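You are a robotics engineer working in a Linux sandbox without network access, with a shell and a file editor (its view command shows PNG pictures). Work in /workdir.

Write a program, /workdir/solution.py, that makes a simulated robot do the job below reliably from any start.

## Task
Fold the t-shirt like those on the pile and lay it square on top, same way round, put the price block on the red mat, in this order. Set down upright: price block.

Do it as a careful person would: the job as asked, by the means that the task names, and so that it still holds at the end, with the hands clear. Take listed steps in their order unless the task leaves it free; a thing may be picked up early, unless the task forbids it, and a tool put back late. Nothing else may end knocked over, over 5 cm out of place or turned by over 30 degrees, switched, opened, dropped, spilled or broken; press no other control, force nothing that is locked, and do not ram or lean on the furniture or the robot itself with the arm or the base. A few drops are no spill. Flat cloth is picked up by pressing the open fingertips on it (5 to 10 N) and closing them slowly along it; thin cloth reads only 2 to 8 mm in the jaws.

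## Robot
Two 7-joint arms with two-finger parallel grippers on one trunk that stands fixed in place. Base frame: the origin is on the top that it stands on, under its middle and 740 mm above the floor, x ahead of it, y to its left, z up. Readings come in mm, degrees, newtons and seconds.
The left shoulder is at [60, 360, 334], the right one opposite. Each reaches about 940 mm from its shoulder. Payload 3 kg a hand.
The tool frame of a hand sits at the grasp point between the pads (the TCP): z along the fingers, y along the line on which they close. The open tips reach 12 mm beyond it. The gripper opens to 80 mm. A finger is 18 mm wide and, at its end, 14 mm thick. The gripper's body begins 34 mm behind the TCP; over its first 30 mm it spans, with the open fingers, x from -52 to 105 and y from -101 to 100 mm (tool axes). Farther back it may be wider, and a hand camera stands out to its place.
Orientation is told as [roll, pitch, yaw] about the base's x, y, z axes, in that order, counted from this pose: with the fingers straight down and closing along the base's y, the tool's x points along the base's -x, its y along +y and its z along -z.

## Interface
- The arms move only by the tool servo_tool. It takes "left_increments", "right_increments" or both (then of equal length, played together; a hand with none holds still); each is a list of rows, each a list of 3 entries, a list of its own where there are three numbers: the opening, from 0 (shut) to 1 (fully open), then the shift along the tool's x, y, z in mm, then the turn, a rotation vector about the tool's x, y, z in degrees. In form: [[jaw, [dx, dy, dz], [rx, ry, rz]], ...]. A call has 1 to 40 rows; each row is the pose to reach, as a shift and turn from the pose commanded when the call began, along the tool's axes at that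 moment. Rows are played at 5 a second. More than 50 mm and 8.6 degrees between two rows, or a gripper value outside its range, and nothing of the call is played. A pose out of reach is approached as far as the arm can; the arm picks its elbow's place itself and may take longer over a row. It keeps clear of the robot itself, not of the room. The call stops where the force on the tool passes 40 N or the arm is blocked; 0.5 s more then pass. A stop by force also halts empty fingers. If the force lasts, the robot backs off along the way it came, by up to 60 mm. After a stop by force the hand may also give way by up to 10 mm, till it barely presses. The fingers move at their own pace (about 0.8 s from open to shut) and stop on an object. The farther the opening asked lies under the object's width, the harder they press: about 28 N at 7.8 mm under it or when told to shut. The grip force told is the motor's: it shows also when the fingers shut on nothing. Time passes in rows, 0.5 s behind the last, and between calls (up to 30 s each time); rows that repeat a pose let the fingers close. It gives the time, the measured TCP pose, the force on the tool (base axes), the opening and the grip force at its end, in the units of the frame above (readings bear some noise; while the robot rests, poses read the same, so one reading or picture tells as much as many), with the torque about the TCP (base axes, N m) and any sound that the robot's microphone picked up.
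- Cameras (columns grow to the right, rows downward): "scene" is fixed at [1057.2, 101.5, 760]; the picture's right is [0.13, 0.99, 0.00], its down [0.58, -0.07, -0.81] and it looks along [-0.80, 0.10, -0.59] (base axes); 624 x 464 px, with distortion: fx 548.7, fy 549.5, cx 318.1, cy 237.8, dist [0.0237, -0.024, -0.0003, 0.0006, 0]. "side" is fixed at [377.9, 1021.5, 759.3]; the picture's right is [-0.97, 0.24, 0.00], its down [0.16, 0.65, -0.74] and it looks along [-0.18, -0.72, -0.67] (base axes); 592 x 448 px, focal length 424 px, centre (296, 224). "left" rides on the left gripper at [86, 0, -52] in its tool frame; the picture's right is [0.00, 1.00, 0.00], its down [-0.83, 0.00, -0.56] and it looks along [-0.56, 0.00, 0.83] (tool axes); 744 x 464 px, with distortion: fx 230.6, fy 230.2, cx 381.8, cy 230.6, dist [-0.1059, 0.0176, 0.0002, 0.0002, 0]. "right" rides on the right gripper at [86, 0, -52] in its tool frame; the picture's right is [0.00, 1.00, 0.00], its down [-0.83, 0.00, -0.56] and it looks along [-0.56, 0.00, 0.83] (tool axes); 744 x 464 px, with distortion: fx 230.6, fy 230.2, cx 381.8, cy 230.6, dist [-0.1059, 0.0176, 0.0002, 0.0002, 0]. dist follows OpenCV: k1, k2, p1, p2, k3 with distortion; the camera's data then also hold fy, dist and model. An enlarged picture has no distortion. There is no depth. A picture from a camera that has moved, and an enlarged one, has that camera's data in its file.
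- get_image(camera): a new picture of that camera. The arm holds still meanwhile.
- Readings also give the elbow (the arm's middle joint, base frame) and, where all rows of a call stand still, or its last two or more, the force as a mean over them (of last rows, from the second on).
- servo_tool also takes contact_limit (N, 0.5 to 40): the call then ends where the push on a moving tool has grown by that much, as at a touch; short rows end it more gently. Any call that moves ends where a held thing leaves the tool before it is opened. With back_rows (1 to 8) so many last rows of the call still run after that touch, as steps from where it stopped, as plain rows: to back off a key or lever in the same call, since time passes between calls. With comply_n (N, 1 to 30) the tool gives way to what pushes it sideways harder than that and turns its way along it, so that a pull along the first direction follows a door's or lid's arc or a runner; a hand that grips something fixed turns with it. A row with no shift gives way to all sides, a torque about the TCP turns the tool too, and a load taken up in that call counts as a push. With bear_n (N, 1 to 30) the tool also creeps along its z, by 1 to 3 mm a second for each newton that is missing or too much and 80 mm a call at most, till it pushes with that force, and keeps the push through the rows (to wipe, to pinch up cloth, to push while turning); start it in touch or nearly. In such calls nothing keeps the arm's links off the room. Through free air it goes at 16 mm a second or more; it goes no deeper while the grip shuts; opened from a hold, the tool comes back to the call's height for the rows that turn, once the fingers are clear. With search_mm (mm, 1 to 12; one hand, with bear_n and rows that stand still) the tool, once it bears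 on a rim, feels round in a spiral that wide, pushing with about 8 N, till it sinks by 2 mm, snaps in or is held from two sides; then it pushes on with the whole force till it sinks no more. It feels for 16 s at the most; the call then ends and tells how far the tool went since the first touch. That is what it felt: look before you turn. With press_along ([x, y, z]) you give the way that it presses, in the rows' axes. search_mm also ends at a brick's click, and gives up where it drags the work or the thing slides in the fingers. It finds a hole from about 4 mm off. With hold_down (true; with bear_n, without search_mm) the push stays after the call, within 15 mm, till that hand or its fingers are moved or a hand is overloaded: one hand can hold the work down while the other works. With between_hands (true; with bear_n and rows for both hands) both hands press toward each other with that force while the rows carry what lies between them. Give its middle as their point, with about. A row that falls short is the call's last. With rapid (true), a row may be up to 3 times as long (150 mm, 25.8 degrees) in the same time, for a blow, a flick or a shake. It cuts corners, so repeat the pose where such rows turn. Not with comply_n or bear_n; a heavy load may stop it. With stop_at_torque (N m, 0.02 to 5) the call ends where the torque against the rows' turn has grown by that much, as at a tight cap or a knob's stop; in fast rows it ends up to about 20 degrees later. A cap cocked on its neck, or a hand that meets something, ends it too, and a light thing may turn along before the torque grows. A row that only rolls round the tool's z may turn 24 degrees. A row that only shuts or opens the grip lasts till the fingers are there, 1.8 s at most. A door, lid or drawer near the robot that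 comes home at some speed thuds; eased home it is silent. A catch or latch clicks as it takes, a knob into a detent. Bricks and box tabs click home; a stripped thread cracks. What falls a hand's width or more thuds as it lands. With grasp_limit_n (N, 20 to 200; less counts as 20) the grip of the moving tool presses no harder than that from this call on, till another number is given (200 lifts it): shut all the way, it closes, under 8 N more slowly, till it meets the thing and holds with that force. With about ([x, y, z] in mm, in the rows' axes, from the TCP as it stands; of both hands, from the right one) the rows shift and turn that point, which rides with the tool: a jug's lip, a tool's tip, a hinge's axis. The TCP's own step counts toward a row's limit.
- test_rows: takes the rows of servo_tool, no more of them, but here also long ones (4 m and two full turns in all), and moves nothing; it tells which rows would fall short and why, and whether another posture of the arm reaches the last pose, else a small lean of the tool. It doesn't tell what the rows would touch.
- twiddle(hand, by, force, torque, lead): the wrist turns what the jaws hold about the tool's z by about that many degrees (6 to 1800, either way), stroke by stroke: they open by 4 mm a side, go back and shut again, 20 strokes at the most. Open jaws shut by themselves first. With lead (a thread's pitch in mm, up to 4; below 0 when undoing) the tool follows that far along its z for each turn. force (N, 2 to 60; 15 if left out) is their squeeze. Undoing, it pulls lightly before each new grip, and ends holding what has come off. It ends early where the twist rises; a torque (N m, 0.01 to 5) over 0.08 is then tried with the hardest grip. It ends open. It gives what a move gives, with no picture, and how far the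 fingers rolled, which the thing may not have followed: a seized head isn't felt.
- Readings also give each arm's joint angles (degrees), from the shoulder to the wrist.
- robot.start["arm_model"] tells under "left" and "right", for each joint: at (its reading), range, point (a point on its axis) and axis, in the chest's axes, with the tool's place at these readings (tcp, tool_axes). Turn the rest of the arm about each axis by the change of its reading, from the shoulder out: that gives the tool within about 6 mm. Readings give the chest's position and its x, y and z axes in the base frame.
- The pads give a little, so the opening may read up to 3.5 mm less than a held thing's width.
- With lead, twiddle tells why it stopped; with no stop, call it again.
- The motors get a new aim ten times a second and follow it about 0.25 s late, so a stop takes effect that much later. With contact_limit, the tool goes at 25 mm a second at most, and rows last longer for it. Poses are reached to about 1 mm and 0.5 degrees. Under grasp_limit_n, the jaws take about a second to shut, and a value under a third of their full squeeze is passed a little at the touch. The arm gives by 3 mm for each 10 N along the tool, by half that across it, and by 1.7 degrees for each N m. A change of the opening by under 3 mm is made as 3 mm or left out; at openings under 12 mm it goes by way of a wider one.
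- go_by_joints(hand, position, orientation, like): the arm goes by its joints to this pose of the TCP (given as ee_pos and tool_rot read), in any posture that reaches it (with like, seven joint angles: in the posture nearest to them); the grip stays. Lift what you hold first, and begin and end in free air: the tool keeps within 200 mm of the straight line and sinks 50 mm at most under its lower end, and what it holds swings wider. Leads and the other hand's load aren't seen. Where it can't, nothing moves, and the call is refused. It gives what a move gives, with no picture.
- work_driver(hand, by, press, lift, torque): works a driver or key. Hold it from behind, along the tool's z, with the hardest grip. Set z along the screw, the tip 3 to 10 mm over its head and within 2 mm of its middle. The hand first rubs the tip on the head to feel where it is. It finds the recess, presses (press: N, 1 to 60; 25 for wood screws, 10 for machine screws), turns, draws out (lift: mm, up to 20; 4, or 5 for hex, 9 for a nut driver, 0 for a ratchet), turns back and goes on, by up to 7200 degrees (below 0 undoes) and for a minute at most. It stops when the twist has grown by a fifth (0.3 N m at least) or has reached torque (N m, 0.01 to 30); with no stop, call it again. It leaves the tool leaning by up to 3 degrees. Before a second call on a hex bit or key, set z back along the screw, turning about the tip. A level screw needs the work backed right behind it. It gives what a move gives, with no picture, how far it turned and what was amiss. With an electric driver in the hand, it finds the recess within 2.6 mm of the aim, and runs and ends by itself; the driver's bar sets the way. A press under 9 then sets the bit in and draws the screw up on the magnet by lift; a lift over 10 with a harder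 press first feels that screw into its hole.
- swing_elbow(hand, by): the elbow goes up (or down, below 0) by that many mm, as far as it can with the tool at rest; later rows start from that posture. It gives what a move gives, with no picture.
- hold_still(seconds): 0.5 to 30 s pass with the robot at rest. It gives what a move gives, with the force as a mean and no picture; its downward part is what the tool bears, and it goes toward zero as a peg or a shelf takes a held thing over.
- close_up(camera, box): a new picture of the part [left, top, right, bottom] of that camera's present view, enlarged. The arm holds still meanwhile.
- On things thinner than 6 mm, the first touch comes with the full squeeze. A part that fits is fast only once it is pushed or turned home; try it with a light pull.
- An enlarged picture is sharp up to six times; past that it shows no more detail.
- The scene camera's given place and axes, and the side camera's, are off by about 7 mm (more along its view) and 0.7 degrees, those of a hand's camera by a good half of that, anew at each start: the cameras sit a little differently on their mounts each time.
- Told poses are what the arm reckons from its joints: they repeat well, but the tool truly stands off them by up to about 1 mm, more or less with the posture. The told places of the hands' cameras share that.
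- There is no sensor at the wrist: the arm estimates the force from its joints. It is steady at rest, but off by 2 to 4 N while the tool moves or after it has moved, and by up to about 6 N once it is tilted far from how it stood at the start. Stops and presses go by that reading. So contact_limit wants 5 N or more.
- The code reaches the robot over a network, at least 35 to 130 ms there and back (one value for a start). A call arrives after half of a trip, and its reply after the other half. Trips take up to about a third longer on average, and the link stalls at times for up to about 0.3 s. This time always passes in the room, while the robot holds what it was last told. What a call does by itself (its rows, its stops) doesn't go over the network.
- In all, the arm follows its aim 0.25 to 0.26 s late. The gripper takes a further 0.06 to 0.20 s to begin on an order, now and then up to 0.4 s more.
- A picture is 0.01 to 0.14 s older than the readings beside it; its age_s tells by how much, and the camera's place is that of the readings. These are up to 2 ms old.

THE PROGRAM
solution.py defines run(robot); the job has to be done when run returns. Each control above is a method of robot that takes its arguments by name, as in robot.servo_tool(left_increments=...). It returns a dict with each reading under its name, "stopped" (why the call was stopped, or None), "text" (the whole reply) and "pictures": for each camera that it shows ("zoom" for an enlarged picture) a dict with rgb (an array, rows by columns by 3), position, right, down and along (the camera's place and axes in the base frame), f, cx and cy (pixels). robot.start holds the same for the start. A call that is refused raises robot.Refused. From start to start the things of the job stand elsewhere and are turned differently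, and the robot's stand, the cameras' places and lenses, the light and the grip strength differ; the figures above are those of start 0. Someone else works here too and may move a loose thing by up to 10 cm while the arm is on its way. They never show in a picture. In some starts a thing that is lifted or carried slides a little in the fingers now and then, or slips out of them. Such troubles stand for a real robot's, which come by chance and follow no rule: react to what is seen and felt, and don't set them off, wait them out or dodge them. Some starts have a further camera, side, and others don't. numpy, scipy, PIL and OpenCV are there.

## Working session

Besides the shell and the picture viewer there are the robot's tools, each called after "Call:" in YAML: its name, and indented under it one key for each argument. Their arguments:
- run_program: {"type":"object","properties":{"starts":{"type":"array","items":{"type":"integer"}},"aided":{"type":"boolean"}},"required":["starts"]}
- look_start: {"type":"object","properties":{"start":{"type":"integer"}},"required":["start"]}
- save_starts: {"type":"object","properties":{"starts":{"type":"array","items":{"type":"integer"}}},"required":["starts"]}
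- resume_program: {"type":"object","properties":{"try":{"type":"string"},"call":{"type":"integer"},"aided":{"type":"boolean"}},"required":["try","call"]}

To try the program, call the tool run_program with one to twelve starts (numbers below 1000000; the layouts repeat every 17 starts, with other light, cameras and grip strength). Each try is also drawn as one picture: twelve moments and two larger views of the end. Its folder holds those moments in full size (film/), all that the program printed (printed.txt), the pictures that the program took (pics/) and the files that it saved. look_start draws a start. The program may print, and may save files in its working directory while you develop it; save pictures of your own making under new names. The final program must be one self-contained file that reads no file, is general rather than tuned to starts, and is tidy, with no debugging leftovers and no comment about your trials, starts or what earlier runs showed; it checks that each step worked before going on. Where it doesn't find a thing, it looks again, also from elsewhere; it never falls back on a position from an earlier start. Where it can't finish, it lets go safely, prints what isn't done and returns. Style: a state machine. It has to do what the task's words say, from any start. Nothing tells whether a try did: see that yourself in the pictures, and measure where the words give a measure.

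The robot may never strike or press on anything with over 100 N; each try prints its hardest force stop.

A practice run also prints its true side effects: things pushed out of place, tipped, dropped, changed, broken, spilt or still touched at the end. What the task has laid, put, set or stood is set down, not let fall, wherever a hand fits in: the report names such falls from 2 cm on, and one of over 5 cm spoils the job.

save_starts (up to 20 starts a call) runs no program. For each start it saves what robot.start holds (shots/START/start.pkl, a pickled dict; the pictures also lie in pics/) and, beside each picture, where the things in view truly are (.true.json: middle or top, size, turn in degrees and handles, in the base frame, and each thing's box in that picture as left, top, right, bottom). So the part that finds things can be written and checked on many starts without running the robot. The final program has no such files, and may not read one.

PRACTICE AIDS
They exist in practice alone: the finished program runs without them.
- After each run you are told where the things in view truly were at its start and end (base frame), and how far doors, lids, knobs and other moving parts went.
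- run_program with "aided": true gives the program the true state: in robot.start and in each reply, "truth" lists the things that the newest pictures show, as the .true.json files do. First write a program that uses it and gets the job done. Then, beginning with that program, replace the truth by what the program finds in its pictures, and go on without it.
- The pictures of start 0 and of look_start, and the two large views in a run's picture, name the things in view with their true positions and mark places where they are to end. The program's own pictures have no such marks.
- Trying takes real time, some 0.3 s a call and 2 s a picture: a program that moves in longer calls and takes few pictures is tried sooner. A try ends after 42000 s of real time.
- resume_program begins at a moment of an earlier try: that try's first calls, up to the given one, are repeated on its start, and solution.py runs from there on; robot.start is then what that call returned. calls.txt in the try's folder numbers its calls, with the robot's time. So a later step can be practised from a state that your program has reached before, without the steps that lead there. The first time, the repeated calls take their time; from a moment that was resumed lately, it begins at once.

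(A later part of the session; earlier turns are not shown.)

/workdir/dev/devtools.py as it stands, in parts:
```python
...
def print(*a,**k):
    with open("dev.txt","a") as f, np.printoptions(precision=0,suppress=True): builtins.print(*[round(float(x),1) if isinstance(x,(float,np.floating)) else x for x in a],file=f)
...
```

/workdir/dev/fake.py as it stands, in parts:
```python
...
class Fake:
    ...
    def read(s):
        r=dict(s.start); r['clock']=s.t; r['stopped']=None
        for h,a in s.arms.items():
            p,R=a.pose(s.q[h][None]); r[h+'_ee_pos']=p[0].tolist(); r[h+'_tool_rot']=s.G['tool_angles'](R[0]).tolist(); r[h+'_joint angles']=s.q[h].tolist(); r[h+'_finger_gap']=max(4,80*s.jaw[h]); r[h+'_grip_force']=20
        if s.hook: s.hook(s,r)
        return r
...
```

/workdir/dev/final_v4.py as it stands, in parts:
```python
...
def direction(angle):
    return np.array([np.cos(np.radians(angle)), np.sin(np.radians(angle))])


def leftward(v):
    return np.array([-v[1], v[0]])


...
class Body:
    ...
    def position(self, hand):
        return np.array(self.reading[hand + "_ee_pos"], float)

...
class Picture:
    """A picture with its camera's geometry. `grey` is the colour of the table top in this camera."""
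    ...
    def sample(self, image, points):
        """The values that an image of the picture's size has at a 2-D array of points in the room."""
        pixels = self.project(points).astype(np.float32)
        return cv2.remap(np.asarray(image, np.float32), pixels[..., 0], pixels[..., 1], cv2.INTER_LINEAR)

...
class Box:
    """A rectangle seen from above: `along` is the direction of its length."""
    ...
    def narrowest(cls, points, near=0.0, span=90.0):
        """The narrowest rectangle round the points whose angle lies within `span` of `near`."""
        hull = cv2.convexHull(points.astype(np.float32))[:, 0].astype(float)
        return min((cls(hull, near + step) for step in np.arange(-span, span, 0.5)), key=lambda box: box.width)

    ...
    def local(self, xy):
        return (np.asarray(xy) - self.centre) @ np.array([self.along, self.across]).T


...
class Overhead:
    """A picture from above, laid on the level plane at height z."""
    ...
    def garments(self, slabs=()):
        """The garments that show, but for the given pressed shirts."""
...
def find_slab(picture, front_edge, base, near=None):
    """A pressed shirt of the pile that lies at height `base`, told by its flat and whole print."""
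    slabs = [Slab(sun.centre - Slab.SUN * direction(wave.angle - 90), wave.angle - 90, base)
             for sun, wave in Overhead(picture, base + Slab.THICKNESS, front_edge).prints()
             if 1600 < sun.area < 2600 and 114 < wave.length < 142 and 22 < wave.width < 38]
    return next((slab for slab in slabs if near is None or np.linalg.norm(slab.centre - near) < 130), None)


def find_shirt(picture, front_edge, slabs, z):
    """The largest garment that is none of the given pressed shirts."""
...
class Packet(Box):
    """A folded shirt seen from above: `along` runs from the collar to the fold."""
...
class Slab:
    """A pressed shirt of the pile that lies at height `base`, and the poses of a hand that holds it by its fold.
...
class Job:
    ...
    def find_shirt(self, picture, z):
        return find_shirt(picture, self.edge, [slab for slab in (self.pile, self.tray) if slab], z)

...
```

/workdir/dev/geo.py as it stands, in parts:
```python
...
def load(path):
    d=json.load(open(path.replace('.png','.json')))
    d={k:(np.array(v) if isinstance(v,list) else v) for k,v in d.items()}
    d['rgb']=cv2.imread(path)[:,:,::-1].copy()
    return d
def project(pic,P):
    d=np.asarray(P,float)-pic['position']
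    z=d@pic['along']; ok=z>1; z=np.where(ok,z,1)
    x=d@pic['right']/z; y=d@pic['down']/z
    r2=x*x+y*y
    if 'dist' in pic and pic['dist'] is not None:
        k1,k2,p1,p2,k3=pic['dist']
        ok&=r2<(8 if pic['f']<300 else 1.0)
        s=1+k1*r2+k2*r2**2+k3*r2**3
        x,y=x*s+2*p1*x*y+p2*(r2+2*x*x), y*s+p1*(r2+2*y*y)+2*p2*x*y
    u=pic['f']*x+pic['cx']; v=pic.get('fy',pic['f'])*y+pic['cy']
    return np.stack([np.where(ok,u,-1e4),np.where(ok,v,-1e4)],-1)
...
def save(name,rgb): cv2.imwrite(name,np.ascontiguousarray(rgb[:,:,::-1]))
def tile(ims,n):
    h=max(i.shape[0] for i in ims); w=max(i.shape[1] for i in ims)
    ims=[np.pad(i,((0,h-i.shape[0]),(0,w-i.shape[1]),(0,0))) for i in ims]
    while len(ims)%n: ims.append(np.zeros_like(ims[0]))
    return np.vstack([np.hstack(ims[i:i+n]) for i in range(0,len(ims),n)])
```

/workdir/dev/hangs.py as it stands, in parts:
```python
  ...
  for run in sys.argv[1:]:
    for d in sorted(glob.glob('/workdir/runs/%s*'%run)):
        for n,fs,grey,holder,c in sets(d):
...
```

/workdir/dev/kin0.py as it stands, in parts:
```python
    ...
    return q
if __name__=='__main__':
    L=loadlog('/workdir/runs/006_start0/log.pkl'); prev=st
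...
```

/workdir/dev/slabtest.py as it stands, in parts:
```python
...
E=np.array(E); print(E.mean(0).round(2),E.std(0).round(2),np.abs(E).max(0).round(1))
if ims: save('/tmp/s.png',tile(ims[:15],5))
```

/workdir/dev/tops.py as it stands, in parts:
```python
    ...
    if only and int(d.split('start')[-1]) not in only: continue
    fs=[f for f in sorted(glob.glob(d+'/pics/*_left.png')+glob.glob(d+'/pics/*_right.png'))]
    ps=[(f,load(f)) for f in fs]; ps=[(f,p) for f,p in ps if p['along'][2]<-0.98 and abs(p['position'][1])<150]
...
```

View /workdir/runs/060_start180/film.png

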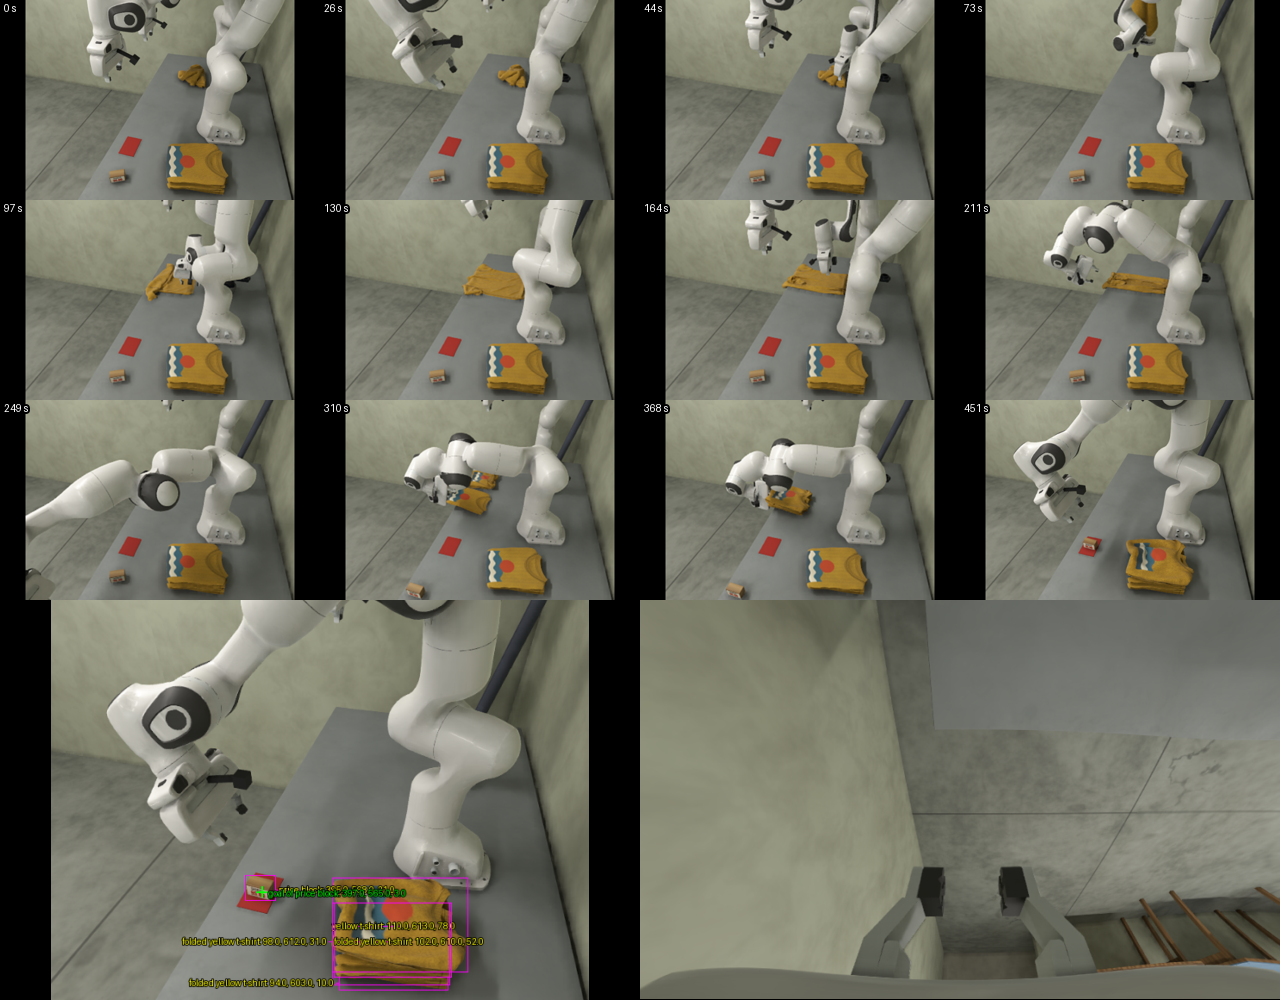

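```bash
cd /workdir/dev; cat > ends2.py <<'EOF'
"""ends2.py RUN: extents of the stack's outline in the pile's frame, last overhead view; enlarged"""
import sys,glob,os,re
from geo import *
G={}; exec(open('/workdir/dev/final_v4.py').read(),G); g=type('g',(),G)
ims=[]
for run in sys.argv[1:]:
  for d in sorted(glob.glob('/workdir/runs/%s*'%run)):
    fs=sorted(f for f in glob.glob(d+'/pics/*_left.png') if '/000_' not in f)
    first=None; grey=g.Picture(load(fs[0])).grey
    for f in fs[:9]:
        p=load(f); s=g.find_slab(g.Picture(p,grey),500,42)
        if s is not None and (first is None or np.linalg.norm(p['position'][:2]-s.centre)<best): first=s; best=np.linalg.norm(p['position'][:2]-s.centre)
    cand=[f for f in fs[-20:] if load(f)['position'][2]>400 and np.linalg.norm(load(f)['position'][:2]-[max(first.centre[0],170),first.centre[1]])<32]
    p=load(cand[-1]); v=g.Overhead(g.Picture(p,grey),72,500,1.0)
    sh=min(v.garments(),key=lambda s:np.linalg.norm(s.centre-first.centre)); l=first.local(sh.outline)
    b=g.Box.narrowest(sh.outline,first.angle,20)
    print(d[-3:],'along %.0f..%.0f across %.0f..%.0f'%(l[:,0].min(),l[:,0].max(),l[:,1].min(),l[:,1].max()),'box %.0f x %.0f turn %.0f full %.2f'%(b.length,b.width,b.angle-first.angle,sh.area/b.length/b.width))
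    a,c=np.meshgrid(np.arange(-140,140,.7),np.arange(-120,120,.7),indexing='ij')
    pts=np.dstack([first.centre+a[...,None]*first.along+c[...,None]*first.across,np.full(a.shape,76.)])
    P=g.Picture(p,grey); im=np.ascontiguousarray(P.sample(P.rgb,pts).astype(np.uint8))
    cv2.rectangle(im,(int((120-94.5)/.7),int((140-104)/.7)),(int((120+94.5)/.7),int((140+114.5)/.7)),(0,255,255),1)
    cv2.line(im,(int(120/.7),0),(int(120/.7),60),(0,255,255),1)
    cv2.putText(im,d[-3:],(4,16),0,0.6,(255,0,255),2); ims.append(im)
save('/tmp/s.png',tile(ims,4))
EOF
python3 ends2.py 060
```

```text
175 along -119..114 across -95..98 box 239 x 190 turn 7 full 0.83
176 along -124..111 across -91..94 box 233 x 184 turn 2 full 0.89
177 along -104..122 across -90..94 box 227 x 183 turn -2 full 0.88
178 along -119..121 across -96..97 box 237 x 193 turn 2 full 0.87
179 along -121..119 across -100..96 box 226 x 185 turn 10 full 0.87
180 along -128..112 across -91..102 box 246 x 193 turn -3 full 0.85
181 along -116..116 across -85..100 box 232 x 185 turn 0 full 0.86
182 along -105..118 across -99..95 box 231 x 193 turn -5 full 0.81
183 along -107..120 across -91..94 box 226 x 185 turn 1 full 0.88
184 along -125..109 across -93..89 box 234 x 181 turn 2 full 0.89
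185 along -104..123 across -89..100 box 226 x 189 turn -1 full 0.87
186 along -126..117 across -87..106 box 240 x 192 turn -6 full 0.85
```

View /tmp/s.png

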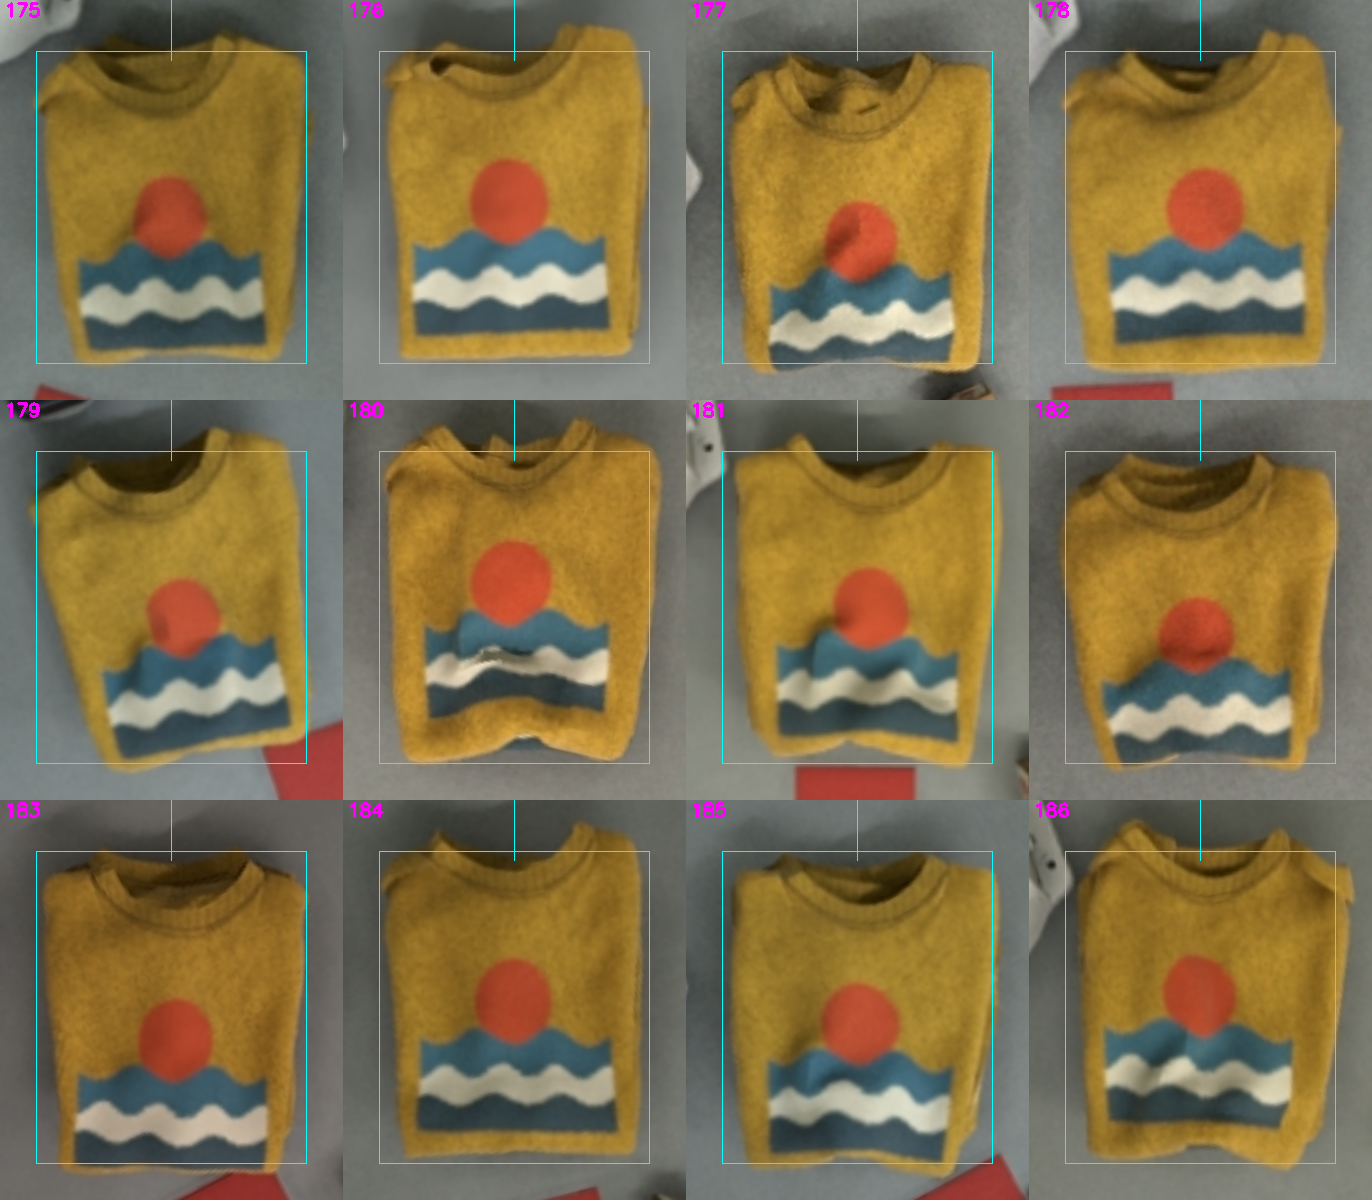

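Call:
run_program:
  starts: [187,188,189,190,191,192,193,194,195,196,197,198]

```text
start 187: the program ran to its end; ended at 446 s after 198 calls; force stops 1, the hardest at 48 N; side effects: none; picture: runs/061_start187/film.png
truly, at the start (base frame, mm): yellow t-shirt middle [233.0, -87.0, 26.0], its own corners (two of the hem, then the upper outer ends) [[215.0, -82.0, 1.0], [254.0, -136.0, 1.0], [279.0, -170.0, 5.0], [161.0, -20.0, 1.0]], the middle of its top edge [244.0, -201.0, 1.0], 24% lying open; price block middle [302.0, 683.0, 18.0], turned -17.0 degrees; red mat top [347.0, 515.0, 3.0], turned 90.0 degrees; folded yellow t-shirt middle [92.0, 570.0, 52.0], turned 102.0 degrees; folded yellow t-shirt middle [86.0, 571.0, 31.0], turned 104.0 degrees; folded yellow t-shirt middle [81.0, 563.0, 10.0], turned 101.0 degrees
truly, at the end (base frame, mm): yellow t-shirt middle [98.0, 574.0, 79.0], its own corners (two of the hem, then the upper outer ends) [[44.0, 539.0, 78.0], [26.0, 592.0, 82.0], [24.0, 624.0, 82.0], [39.0, 574.0, 77.0]], the middle of its top edge [-2.0, 529.0, 65.0], 26% lying open; price block middle [346.0, 514.0, 21.0], turned 10.0 degrees; red mat top [347.0, 515.0, 3.0], turned 90.0 degrees; folded yellow t-shirt middle [92.0, 573.0, 52.0], turned 103.0 degrees; folded yellow t-shirt middle [84.0, 571.0, 31.0], turned 104.0 degrees; folded yellow t-shirt middle [80.0, 563.0, 10.0], turned 101.0 degrees
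Setback in fold_right_side: it slipped out of the fingers
The job is done.

start 188: the program ran to its end; ended at 395 s after 168 calls; force stops 0; side effects: none; picture: runs/061_start188/film.png
truly, at the start (base frame, mm): yellow t-shirt middle [241.0, 34.0, 26.0], its own corners (two of the hem, then the upper outer ends) [[223.0, 41.0, 1.0], [257.0, -17.0, 1.0], [280.0, -53.0, 5.0], [174.0, 107.0, 1.0]], the middle of its top edge [242.0, -81.0, 1.0], 24% lying open; price block middle [311.0, 762.0, 18.0], turned -114.0 degrees; red mat top [347.0, 565.0, 3.0], turned 90.0 degrees; folded yellow t-shirt middle [192.0, 558.0, 52.0], turned 96.0 degrees; folded yellow t-shirt middle [185.0, 559.0, 31.0], turned 97.0 degrees; folded yellow t-shirt middle [180.0, 554.0, 10.0], turned 94.0 degrees
truly, at the end (base frame, mm): yellow t-shirt middle [206.0, 562.0, 77.0], its own corners (two of the hem, then the upper outer ends) [[140.0, 520.0, 68.0], [138.0, 602.0, 75.0], [160.0, 579.0, 73.0], [151.0, 574.0, 71.0]], the middle of its top edge [108.0, 521.0, 76.0], 28% lying open; price block middle [346.0, 564.0, 21.0], turned -173.0 degrees; red mat top [347.0, 565.0, 3.0], turned 90.0 degrees; folded yellow t-shirt middle [191.0, 561.0, 52.0], turned 95.0 degrees; folded yellow t-shirt middle [185.0, 559.0, 31.0], turned 97.0 degrees; folded yellow t-shirt middle [180.0, 554.0, 10.0], turned 94.0 degrees
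The job is done.

start 189: the program ran to its end; ended at 398 s after 169 calls; force stops 0; side effects: none; picture: runs/061_start189/film.png
truly, at the start (base frame, mm): yellow t-shirt middle [146.0, 8.0, 26.0], its own corners (two of the hem, then the upper outer ends) [[132.0, 21.0, 1.0], [140.0, -46.0, 1.0], [146.0, -87.0, 5.0], [115.0, 102.0, 1.0]], the middle of its top edge [100.0, -98.0, 1.0], 24% lying open; price block middle [277.0, 688.0, 18.0], turned -33.0 degrees; red mat top [347.0, 565.0, 3.0], turned 90.0 degrees; folded yellow t-shirt middle [64.0, 597.0, 52.0], turned 91.0 degrees; folded yellow t-shirt middle [58.0, 603.0, 31.0], turned 92.0 degrees; folded yellow t-shirt middle [55.0, 599.0, 10.0], turned 89.0 degrees
truly, at the end (base frame, mm): yellow t-shirt middle [79.0, 597.0, 77.0], its own corners (two of the hem, then the upper outer ends) [[-6.0, 570.0, 75.0], [-7.0, 640.0, 72.0], [43.0, 616.0, 67.0], [41.0, 567.0, 84.0]], the middle of its top edge [-17.0, 594.0, 67.0], 27% lying open; price block middle [346.0, 565.0, 21.0], turned -5.0 degrees; red mat top [347.0, 565.0, 3.0], turned 90.0 degrees; folded yellow t-shirt middle [66.0, 598.0, 52.0], turned 90.0 degrees; folded yellow t-shirt middle [44.0, 602.0, 31.0], turned 92.0 degrees; folded yellow t-shirt middle [41.0, 598.0, 10.0], turned 89.0 degrees
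The job is done.

start 190: the program ran to its end; ended at 459 s after 188 calls; force stops 1, the hardest at 55 N; side effects: none; picture: runs/061_start190/film.png
truly, at the start (base frame, mm): yellow t-shirt middle [176.0, -32.0, 26.0], its own corners (two of the hem, then the upper outer ends) [[159.0, -24.0, 1.0], [189.0, -83.0, 1.0], [208.0, -121.0, 5.0], [114.0, 46.0, 1.0]], the middle of its top edge [169.0, -146.0, 1.0], 24% lying open; price block middle [372.0, 685.0, 18.0], turned 116.0 degrees; red mat top [347.0, 565.0, 3.0], turned 90.0 degrees; folded yellow t-shirt middle [167.0, 654.0, 52.0], turned 109.0 degrees; folded yellow t-shirt middle [161.0, 660.0, 31.0], turned 110.0 degrees; folded yellow t-shirt middle [158.0, 651.0, 10.0], turned 108.0 degrees
truly, at the end (base frame, mm): yellow t-shirt middle [170.0, 654.0, 76.0], its own corners (two of the hem, then the upper outer ends) [[141.0, 620.0, 68.0], [117.0, 664.0, 77.0], [121.0, 624.0, 64.0], [126.0, 615.0, 67.0]], the middle of its top edge [55.0, 610.0, 60.0], 29% lying open; price block middle [345.0, 562.0, 21.0], turned -157.0 degrees; red mat top [347.0, 565.0, 3.0], turned 90.0 degrees; folded yellow t-shirt middle [164.0, 657.0, 52.0], turned 110.0 degrees; folded yellow t-shirt middle [161.0, 660.0, 31.0], turned 110.0 degrees; folded yellow t-shirt middle [157.0, 651.0, 10.0], turned 108.0 degrees
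The job is done.

start 191: the program ran to its end; ended at 415 s after 169 calls; force stops 0; side effects: none; picture: runs/061_start191/film.png
truly, at the start (base frame, mm): yellow t-shirt middle [179.0, -6.0, 26.0], its own corners (two of the hem, then the upper outer ends) [[160.0, -4.0, 1.0], [207.0, -52.0, 1.0], [237.0, -81.0, 5.0], [97.0, 49.0, 1.0]], the middle of its top edge [207.0, -118.0, 1.0], 24% lying open; price block middle [309.0, 718.0, 18.0], turned -155.0 degrees; red mat top [347.0, 515.0, 3.0], turned 90.0 degrees; folded yellow t-shirt middle [109.0, 561.0, 52.0], turned 71.0 degrees; folded yellow t-shirt middle [109.0, 570.0, 31.0], turned 72.0 degrees
truly, at the end (base frame, mm): yellow t-shirt middle [127.0, 559.0, 78.0], its own corners (two of the hem, then the upper outer ends) [[68.0, 563.0, 78.0], [87.0, 656.0, 67.0], [49.0, 580.0, 76.0], [86.0, 574.0, 67.0]], the middle of its top edge [30.0, 588.0, 64.0], 26% lying open; price block middle [346.0, 514.0, 21.0], turned 173.0 degrees; red mat top [347.0, 515.0, 3.0], turned 90.0 degrees; folded yellow t-shirt middle [110.0, 561.0, 52.0], turned 72.0 degrees; folded yellow t-shirt middle [108.0, 571.0, 31.0], turned 72.0 degrees; folded yellow t-shirt middle [101.0, 565.0, 10.0], turned 70.0 degrees
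The job is done.

start 192: the program ran to its end; ended at 407 s after 169 calls; force stops 0; side effects: none; picture: runs/061_start192/film.png
truly, at the start (base frame, mm): yellow t-shirt middle [248.0, -52.0, 26.0], its own corners (two of the hem, then the upper outer ends) [[229.0, -50.0, 1.0], [277.0, -96.0, 1.0], [308.0, -125.0, 5.0], [164.0, 1.0, 1.0]], the middle of its top edge [280.0, -162.0, 1.0], 24% lying open; price block middle [399.0, 756.0, 18.0], turned -127.0 degrees; red mat top [397.0, 565.0, 3.0], turned 90.0 degrees; folded yellow t-shirt middle [177.0, 574.0, 52.0], turned 108.0 degrees; folded yellow t-shirt middle [170.0, 579.0, 31.0], turned 109.0 degrees; folded yellow t-shirt middle [167.0, 570.0, 10.0], turned 106.0 degrees
truly, at the end (base frame, mm): yellow t-shirt middle [182.0, 580.0, 78.0], its own corners (two of the hem, then the upper outer ends) [[156.0, 507.0, 79.0], [93.0, 655.0, 50.0], [128.0, 592.0, 68.0], [129.0, 572.0, 69.0]], the middle of its top edge [76.0, 542.0, 64.0], 29% lying open; price block middle [397.0, 565.0, 21.0], turned -156.0 degrees; red mat top [397.0, 565.0, 3.0], turned 90.0 degrees; folded yellow t-shirt middle [177.0, 574.0, 52.0], turned 108.0 degrees; folded yellow t-shirt middle [169.0, 579.0, 31.0], turned 109.0 degrees; folded yellow t-shirt middle [166.0, 569.0, 10.0], turned 106.0 degrees
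The job is done.

start 193: the program ran to its end; ended at 429 s after 187 calls; force stops 0; side effects: none; picture: runs/061_start193/film.png
truly, at the start (base frame, mm): yellow t-shirt middle [213.0, 25.0, 26.0], its own corners (two of the hem, then the upper outer ends) [[198.0, 37.0, 1.0], [214.0, -28.0, 1.0], [225.0, -69.0, 5.0], [170.0, 115.0, 1.0]], the middle of its top edge [180.0, -85.0, 1.0], 24% lying open; price block middle [398.0, 606.0, 18.0], turned 98.0 degrees; red mat top [347.0, 565.0, 3.0], turned 90.0 degrees
truly, at the end (base frame, mm): yellow t-shirt middle [139.0, 583.0, 75.0], its own corners (two of the hem, then the upper outer ends) [[73.0, 565.0, 70.0], [78.0, 628.0, 69.0], [90.0, 644.0, 71.0], [84.0, 552.0, 74.0]], the middle of its top edge [23.0, 594.0, 64.0], 28% lying open; price block middle [345.0, 563.0, 21.0], turned -173.0 degrees; red mat top [347.0, 565.0, 3.0], turned 90.0 degrees; folded yellow t-shirt middle [131.0, 585.0, 52.0], turned 83.0 degrees; folded yellow t-shirt middle [128.0, 598.0, 31.0], turned 84.0 degrees; folded yellow t-shirt middle [122.0, 595.0, 10.0], turned 82.0 degrees
The job is done.

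start 194: the program ran to its end; ended at 393 s after 168 calls; force stops 0; side effects: none; picture: runs/061_start194/film.png
truly, at the start (base frame, mm): yellow t-shirt middle [258.0, -45.0, 26.0], its own corners (two of the hem, then the upper outer ends) [[239.0, -45.0, 1.0], [290.0, -88.0, 1.0], [322.0, -115.0, 5.0], [171.0, 3.0, 1.0]], the middle of its top edge [296.0, -154.0, 1.0], 24% lying open; price block middle [326.0, 578.0, 18.0], turned 95.0 degrees; red mat top [397.0, 515.0, 3.0], turned 90.0 degrees; folded yellow t-shirt middle [136.0, 565.0, 52.0], turned 68.0 degrees; folded yellow t-shirt middle [137.0, 572.0, 31.0], turned 69.0 degrees
truly, at the end (base frame, mm): yellow t-shirt middle [147.0, 562.0, 78.0], its own corners (two of the hem, then the upper outer ends) [[99.0, 573.0, 68.0], [109.0, 622.0, 74.0], [92.0, 639.0, 63.0], [98.0, 595.0, 69.0]], the middle of its top edge [28.0, 584.0, 64.0], 27% lying open; price block middle [397.0, 514.0, 21.0], turned 96.0 degrees; red mat top [397.0, 515.0, 3.0], turned 90.0 degrees; folded yellow t-shirt middle [138.0, 565.0, 52.0], turned 69.0 degrees; folded yellow t-shirt middle [136.0, 572.0, 31.0], turned 69.0 degrees; folded yellow t-shirt middle [129.0, 566.0, 10.0], turned 66.0 degrees
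The job is done.

start 195: the program ran to its end; ended at 429 s after 186 calls; force stops 0; side effects: none; picture: runs/061_start195/film.png
truly, at the start (base frame, mm): yellow t-shirt middle [254.0, -52.0, 26.0], its own corners (two of the hem, then the upper outer ends) [[236.0, -47.0, 1.0], [276.0, -101.0, 1.0], [302.0, -134.0, 5.0], [180.0, 14.0, 1.0]], the middle of its top edge [268.0, -166.0, 1.0], 24% lying open; price block middle [396.0, 600.0, 18.0], turned 73.0 degrees; red mat top [397.0, 465.0, 3.0], turned 90.0 degrees; folded yellow t-shirt middle [211.0, 546.0, 52.0], turned 87.0 degrees; folded yellow t-shirt middle [208.0, 555.0, 31.0], turned 88.0 degrees; folded yellow t-shirt middle [203.0, 551.0, 10.0], turned 85.0 degrees
truly, at the end (base frame, mm): yellow t-shirt middle [228.0, 549.0, 78.0], its own corners (two of the hem, then the upper outer ends) [[133.0, 519.0, 74.0], [137.0, 626.0, 68.0], [186.0, 592.0, 69.0], [198.0, 519.0, 71.0]], the middle of its top edge [128.0, 540.0, 70.0], 26% lying open; price block middle [398.0, 466.0, 21.0], turned -15.0 degrees; red mat top [397.0, 465.0, 3.0], turned 90.0 degrees; folded yellow t-shirt middle [212.0, 547.0, 52.0], turned 88.0 degrees; folded yellow t-shirt middle [207.0, 554.0, 31.0], turned 88.0 degrees; folded yellow t-shirt middle [202.0, 551.0, 10.0], turned 86.0 degrees
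The job is done.

start 196: the program ran to its end; ended at 576 s after 243 calls; force stops 0; side effects: none; picture: runs/061_start196/film.png
truly, at the start (base frame, mm): yellow t-shirt middle [315.0, -424.0, 26.0], its own corners (two of the hem, then the upper outer ends) [[299.0, -415.0, 1.0], [324.0, -477.0, 1.0], [340.0, -516.0, 5.0], [261.0, -341.0, 1.0]], the middle of its top edge [298.0, -538.0, 1.0], 24% lying open; price block middle [372.0, 234.0, 18.0], turned -26.0 degrees; red mat top [397.0, 115.0, 3.0], turned 90.0 degrees; folded yellow t-shirt middle [219.0, 36.0, 52.0], turned 71.0 degrees
truly, at the end (base frame, mm): yellow t-shirt middle [225.0, 37.0, 80.0], its own corners (two of the hem, then the upper outer ends) [[180.0, 40.0, 70.0], [152.0, 77.0, 65.0], [155.0, 17.0, 76.0], [195.0, 42.0, 76.0]], the middle of its top edge [113.0, 57.0, 66.0], 26% lying open; price block middle [398.0, 115.0, 21.0], turned 64.0 degrees; red mat top [397.0, 115.0, 3.0], turned 90.0 degrees; folded yellow t-shirt middle [213.0, 42.0, 52.0], turned 82.0 degrees; folded yellow t-shirt middle [209.0, 46.0, 31.0], turned 82.0 degrees; folded yellow t-shirt middle [210.0, 41.0, 10.0], turned 84.0 degrees
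Setback in clear_front: the fingers shut on nothing
The job is done.

start 197: the program ran to its end; ended at 468 s after 201 calls; force stops 0; side effects: none; picture: runs/061_start197/film.png
truly, at the start (base frame, mm): yellow t-shirt middle [217.0, -90.0, 26.0], its own corners (two of the hem, then the upper outer ends) [[200.0, -82.0, 1.0], [228.0, -143.0, 1.0], [246.0, -181.0, 5.0], [159.0, -10.0, 1.0]], the middle of its top edge [206.0, -205.0, 1.0], 24% lying open; price block middle [381.0, 722.0, 18.0], turned 26.0 degrees; red mat top [397.0, 565.0, 3.0], turned 90.0 degrees; folded yellow t-shirt middle [105.0, 610.0, 52.0], turned 103.0 degrees
truly, at the end (base frame, mm): yellow t-shirt middle [114.0, 614.0, 78.0], its own corners (two of the hem, then the upper outer ends) [[72.0, 566.0, 80.0], [35.0, 633.0, 71.0], [50.0, 585.0, 85.0], [63.0, 609.0, 76.0]], the middle of its top edge [7.0, 594.0, 64.0], 28% lying open; price block middle [397.0, 564.0, 21.0], turned 6.0 degrees; red mat top [397.0, 565.0, 3.0], turned 90.0 degrees; folded yellow t-shirt middle [102.0, 611.0, 52.0], turned 103.0 degrees; folded yellow t-shirt middle [97.0, 612.0, 31.0], turned 104.0 degrees; folded yellow t-shirt middle [93.0, 603.0, 10.0], turned 102.0 degrees
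Setback in put_block: the fingers shut on nothing
The job is done.

start 198: the program ran to its end; ended at 400 s after 169 calls; force stops 0; side effects: none; picture: runs/061_start198/film.png
truly, at the start (base frame, mm): yellow t-shirt middle [184.0, -61.0, 26.0], its own corners (two of the hem, then the upper outer ends) [[165.0, -59.0, 1.0], [212.0, -107.0, 1.0], [242.0, -136.0, 5.0], [102.0, -6.0, 1.0]], the middle of its top edge [213.0, -173.0, 1.0], 24% lying open; price block middle [329.0, 719.0, 18.0], turned -167.0 degrees; red mat top [347.0, 565.0, 3.0], turned 90.0 degrees; folded yellow t-shirt middle [168.0, 563.0, 52.0], turned 90.0 degrees; folded yellow t-shirt middle [162.0, 569.0, 31.0], turned 92.0 degrees; folded yellow t-shirt middle [159.0, 564.0, 10.0], turned 89.0 degrees
truly, at the end (base frame, mm): yellow t-shirt middle [183.0, 560.0, 78.0], its own corners (two of the hem, then the upper outer ends) [[122.0, 549.0, 74.0], [110.0, 603.0, 72.0], [140.0, 634.0, 78.0], [145.0, 528.0, 79.0]], the middle of its top edge [79.0, 566.0, 64.0], 26% lying open; price block middle [346.0, 566.0, 21.0], turned 104.0 degrees; red mat top [347.0, 565.0, 3.0], turned 90.0 degrees; folded yellow t-shirt middle [168.0, 561.0, 52.0], turned 90.0 degrees; folded yellow t-shirt middle [160.0, 568.0, 31.0], turned 92.0 degrees; folded yellow t-shirt middle [158.0, 564.0, 10.0], turned 89.0 degrees
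The job is done.
```

```bash
cd /workdir/dev; python3 ends2.py 061
```

```text
187 along -123..113 across -101..95 box 241 x 191 turn 9 full 0.84
188 along -112..115 across -102..109 box 226 x 211 turn 0 full 0.84
189 along -116..109 across -95..97 box 231 x 192 turn 4 full 0.85
190 along -135..113 across -89..97 box 247 x 186 turn 0 full 0.88
191 along -105..118 across -91..101 box 223 x 191 turn -2 full 0.88
192 along -126..110 across -103..113 box 238 x 215 turn -6 full 0.82
193 along -129..115 across -95..94 box 241 x 187 turn 2 full 0.90
194 along -126..122 across -98..99 box 248 x 192 turn 6 full 0.87
195 along -105..118 across -100..115 box 235 x 213 turn 6 full 0.71
196 along -125..112 across -101..99 box 231 x 189 turn 6 full 0.85
197 along -116..114 across -90..114 box 243 x 201 turn -7 full 0.80
198 along -112..119 across -91..90 box 233 x 179 turn -2 full 0.89
```

View /tmp/s.png

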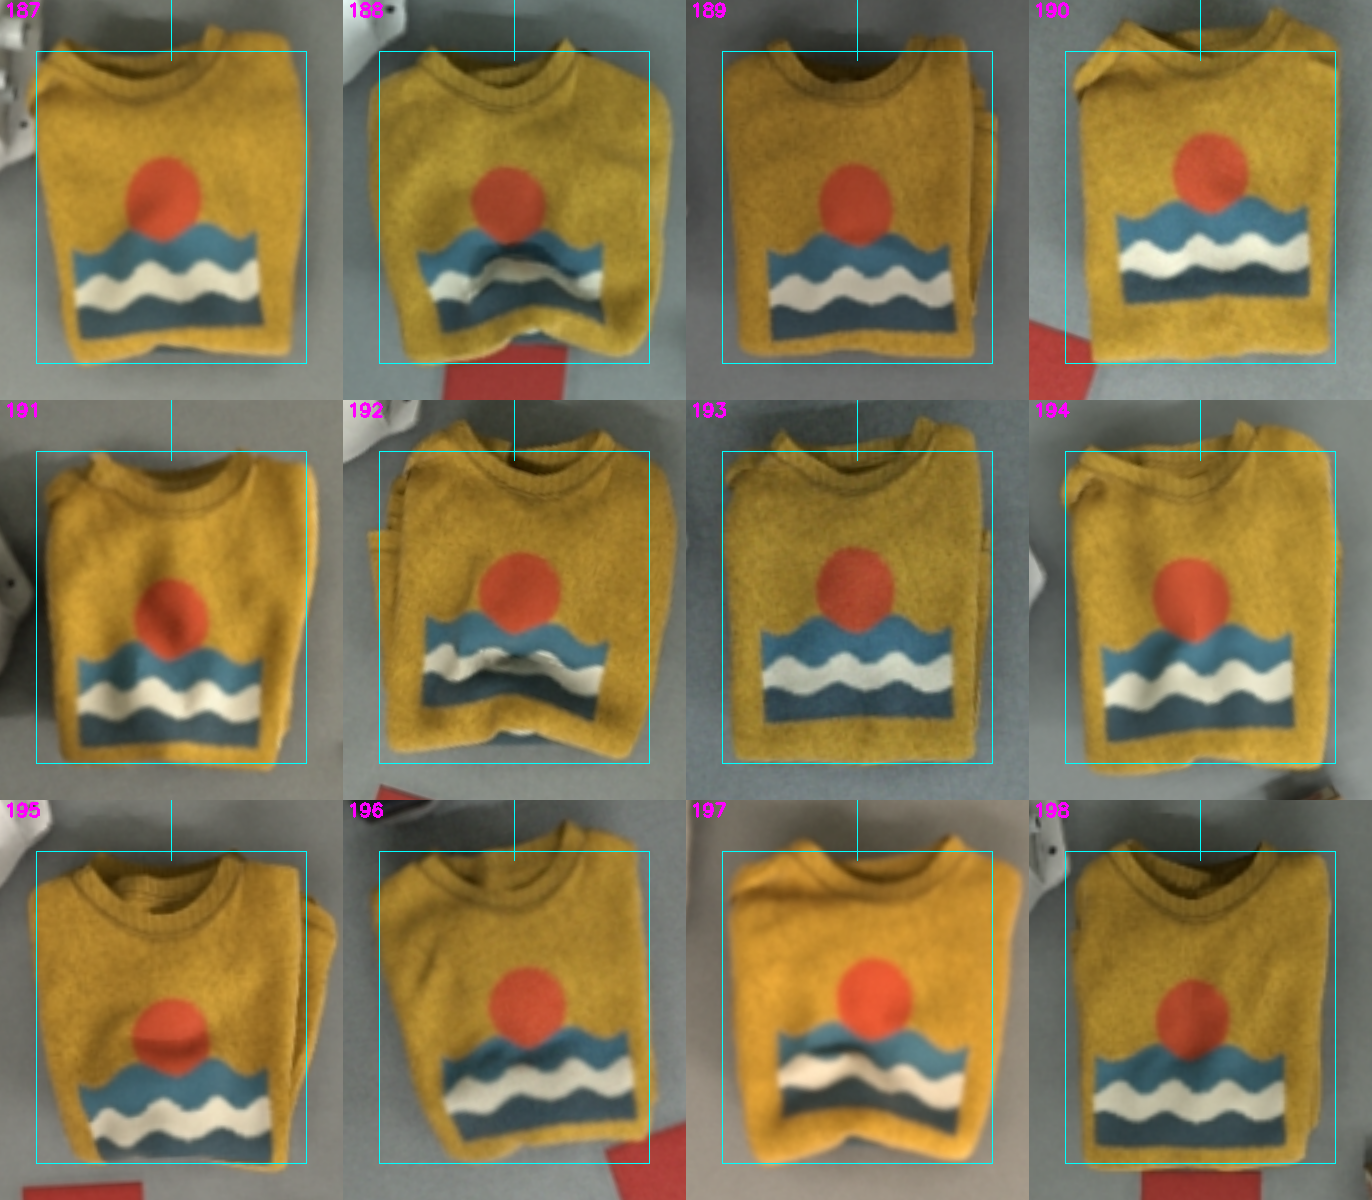

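```bash
cd /workdir/dev; cat geo.py | head -60; ls ../runs/061_start195/pics | grep png | tr '\n' ' '; cat creep.py | head -40
```

```text
import cv2, numpy as np, json, pickle
def load(path):
    d=json.load(open(path.replace('.png','.json')))
    d={k:(np.array(v) if isinstance(v,list) else v) for k,v in d.items()}
    d['rgb']=cv2.imread(path)[:,:,::-1].copy()
    return d
def project(pic,P):
    d=np.asarray(P,float)-pic['position']
    z=d@pic['along']; ok=z>1; z=np.where(ok,z,1)
    x=d@pic['right']/z; y=d@pic['down']/z
    r2=x*x+y*y
    if 'dist' in pic and pic['dist'] is not None:
        k1,k2,p1,p2,k3=pic['dist']
        ok&=r2<(8 if pic['f']<300 else 1.0)
        s=1+k1*r2+k2*r2**2+k3*r2**3
        x,y=x*s+2*p1*x*y+p2*(r2+2*x*x), y*s+p1*(r2+2*y*y)+2*p2*x*y
    u=pic['f']*x+pic['cx']; v=pic.get('fy',pic['f'])*y+pic['cy']
    return np.stack([np.where(ok,u,-1e4),np.where(ok,v,-1e4)],-1)
def ortho(pic,x0,x1,y0,y1,z=0,res=1.0):
    X,Y=np.meshgrid(np.arange(x0,x1,res),np.arange(y0,y1,res),indexing='ij')
    uv=project(pic,np.stack([X,Y,np.full_like(X,z,dtype=float)],-1)).astype(np.float32)
    return cv2.remap(pic['rgb'],uv[...,0],uv[...,1],cv2.INTER_CUBIC)
def grid(im,x0,y0,res,step=100):
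    im=im.copy()
    for x in range(int(np.ceil(x0/step))*step,int(x0+im.shape[0]*res),step):
        r=int((x-x0)/res); im[r,::3]=(0,255,255); cv2.putText(im,str(x),(2,r-2),0,0.4,(255,0,0),1)
    for y in range(int(np.ceil(y0/step))*step,int(y0+im.shape[1]*res),step):
        c=int((y-y0)/res); im[::3,c]=(0,255,255); cv2.putText(im,str(y),(c+2,12),0,0.4,(255,0,0),1)
    return im
def save(name,rgb): cv2.imwrite(name,np.ascontiguousarray(rgb[:,:,::-1]))
def tile(ims,n):
    h=max(i.shape[0] for i in ims); w=max(i.shape[1] for i in ims)
    ims=[np.pad(i,((0,h-i.shape[0]),(0,w-i.shape[1]),(0,0))) for i in ims]
    while len(ims)%n: ims.append(np.zeros_like(ims[0]))
    return np.vstack([np.hstack(ims[i:i+n]) for i in range(0,len(ims),n)])
000_left.png 000_right.png 000_scene.png 000_side.png 003_right.png 007_left.png 010_left.png 018_left.png 021_left.png 023_left.png 026_left.png 028_left.png 030_left.png 044_left.png 046_left.png 048_left.png 051_left.png 053_left.png 055_left.png 067_left.png 085_left.png 114_left.png 128_left.png 130_left.png 132_left.png 134_left.png 137_left.png 139_left.png 149_left.png 151_left.png 153_left.png 155_left.png 162_left.png 163_left.png 174_left.png 176_left.png 189_left.png 201_left.png 202_left.png 205_left.png 207_left.png 209_left.png 211_left.png 221_left.png 223_left.png 225_left.png """creep.py RUN: hem corners / sleeves / neck along the tray's axis at each picture stop"""
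import sys,glob,re,numpy as np
for d in sorted(glob.glob('/workdir/runs/%s*'%sys.argv[1])):
    L=open(d+'/dev.txt').read().split('\n'); on=False; out=[]; tr=None; off=''
    for l in L:
        if l.startswith('STATE return_tray') or l.startswith('BEGIN'): on=True
        if l.startswith('STATE put_block'): break
        if not on: continue
        if l.startswith('offset') or l.startswith('AT '): off=l
        if l.startswith('  truth'): tr=np.array([int(x) for x in re.findall(r'-?\d+',l)[:15]]).reshape(5,3)
        if l.startswith('  T ') and tr is not None and '[' in l:
            ts=[(np.array([int(a),int(b),int(c)]),float(y),t) for a,b,c,y,t in re.findall(r'\[(-?\d+), (-?\d+), (-?\d+)\] y([-\d.]+) t(\w+)',l)]
            c,y,t=min(ts,key=lambda t:np.linalg.norm(t[0]-tr.mean(0)-[50,0,-20])); a=np.radians(y-90)
            s=(tr[:,:2]-c[:2])@[np.cos(a),np.sin(a)]
            out.append('   hem %4.0f sleeves %4.0f neck %4.0f  tilt %s z %d %s'%(s[:2].mean(),s[2:4].mean(),s[4],t,c[2],off)); off=''
    print(d.split('/')[-1]); print('\n'.join(out))
```

```bash
cd /workdir/dev; cat > stages.py <<'EOF'
"""stages.py TRY...: flat, strip, packet, on tray, on pile"""
import sys,glob,os,re
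from geo import *
G={}; exec(open('/workdir/dev/final_v4.py').read(),G); g=type('g',(),G)
def stages(d):
    fs=sorted(f for f in glob.glob(d+'/pics/*_left.png') if '/000_' not in f)
    grey=g.Picture(load(fs[0])).grey; out={}; pile=None; best=1e9
    for f in fs[:9]:
        p=load(f); s=g.find_slab(g.Picture(p,grey),500,42)
        if s is not None and np.linalg.norm(p['position'][:2]-s.centre)<best: pile=s; best=np.linalg.norm(p['position'][:2]-s.centre)
    for f in fs[9:]:
        p=load(f); P=g.Picture(p,grey); x,y,z=p['position']
        if z<450 or p['along'][2]>-0.98: continue
        if abs(x-max(pile.centre[0],170))<32 and abs(y-pile.centre[1])<32 and 'loaded' in out: out['end']=P,f; continue
        if abs(y)<80 and x>250 and 'loaded' not in out:
            sh=g.find_shirt(P,520,[],8)
            if sh is None: continue
            if sh.sun is None: out['flat' if sh.area>100000 else 'strip']=P,f
            elif sh.area<60000: out['packet']=P,f
        if 170<y<300 and x>330 and 'packet' in out:
            if 'tray' in out and f>out['packet'][1] and out['tray'][1]>out['packet'][1]: out.setdefault('loaded',(P,f))
            else: out['tray']=P,f
    return out,pile
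def view(P,c,ang,z,L,W,res):
    a,b=np.meshgrid(np.arange(-L,L,res),np.arange(-W,W,res),indexing='ij'); u=g.direction(ang)
    return np.ascontiguousarray(P.sample(P.rgb,np.dstack([np.array(c)+a[...,None]*u+b[...,None]*g.leftward(u),np.full(a.shape,float(z))])).astype(np.uint8))
if __name__=='__main__':
  rows=[]
  for t in sys.argv[1:]:
    d=sorted(glob.glob('/workdir/runs/*_start%s'%t))[-1]; o,pile=stages(d); row=[]
    for k,W in (('flat',250),('strip',150)):
        P=o[k][0]; row.append(view(P,(P.position[0]-10,0),0,4,252,W,1.8))
    P=o['packet'][0]; pk=g.Packet(g.find_shirt(P,520,[g.Slab((400,245),0,0)],12)); row.append(view(P,pk.centre,0,12,140,125,1))
    tray=g.find_slab(o['tray'][0],520,0,np.array([400,240]))
    for k,s,z in (('loaded',tray,34),('end',pile,76)):
        im=view(o[k][0],s.centre,s.angle,z,140,125,1); cv2.rectangle(im,(30,36),(220,254),(0,255,255),1); row.append(im)
    im=np.hstack(row); cv2.putText(im,t,(4,16),0,0.6,(255,0,255),2); rows.append(im)
    print(t,'packet %.0f x %.0f full %.2f sunfold %.0f'%(pk.length,pk.width,pk.fullness,pk.sun_to_fold))
  save('/tmp/s.png',np.vstack(rows))
EOF
python3 stages.py 188 192 195 197 180
```

```text
188 packet 221 x 203 full 0.90 sunfold 108
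192 packet 219 x 200 full 0.90 sunfold 102
195 packet 215 x 187 full 0.91 sunfold 88
197 packet 226 x 190 full 0.90 sunfold 106
180 packet 206 x 182 full 0.94 sunfold 119
```

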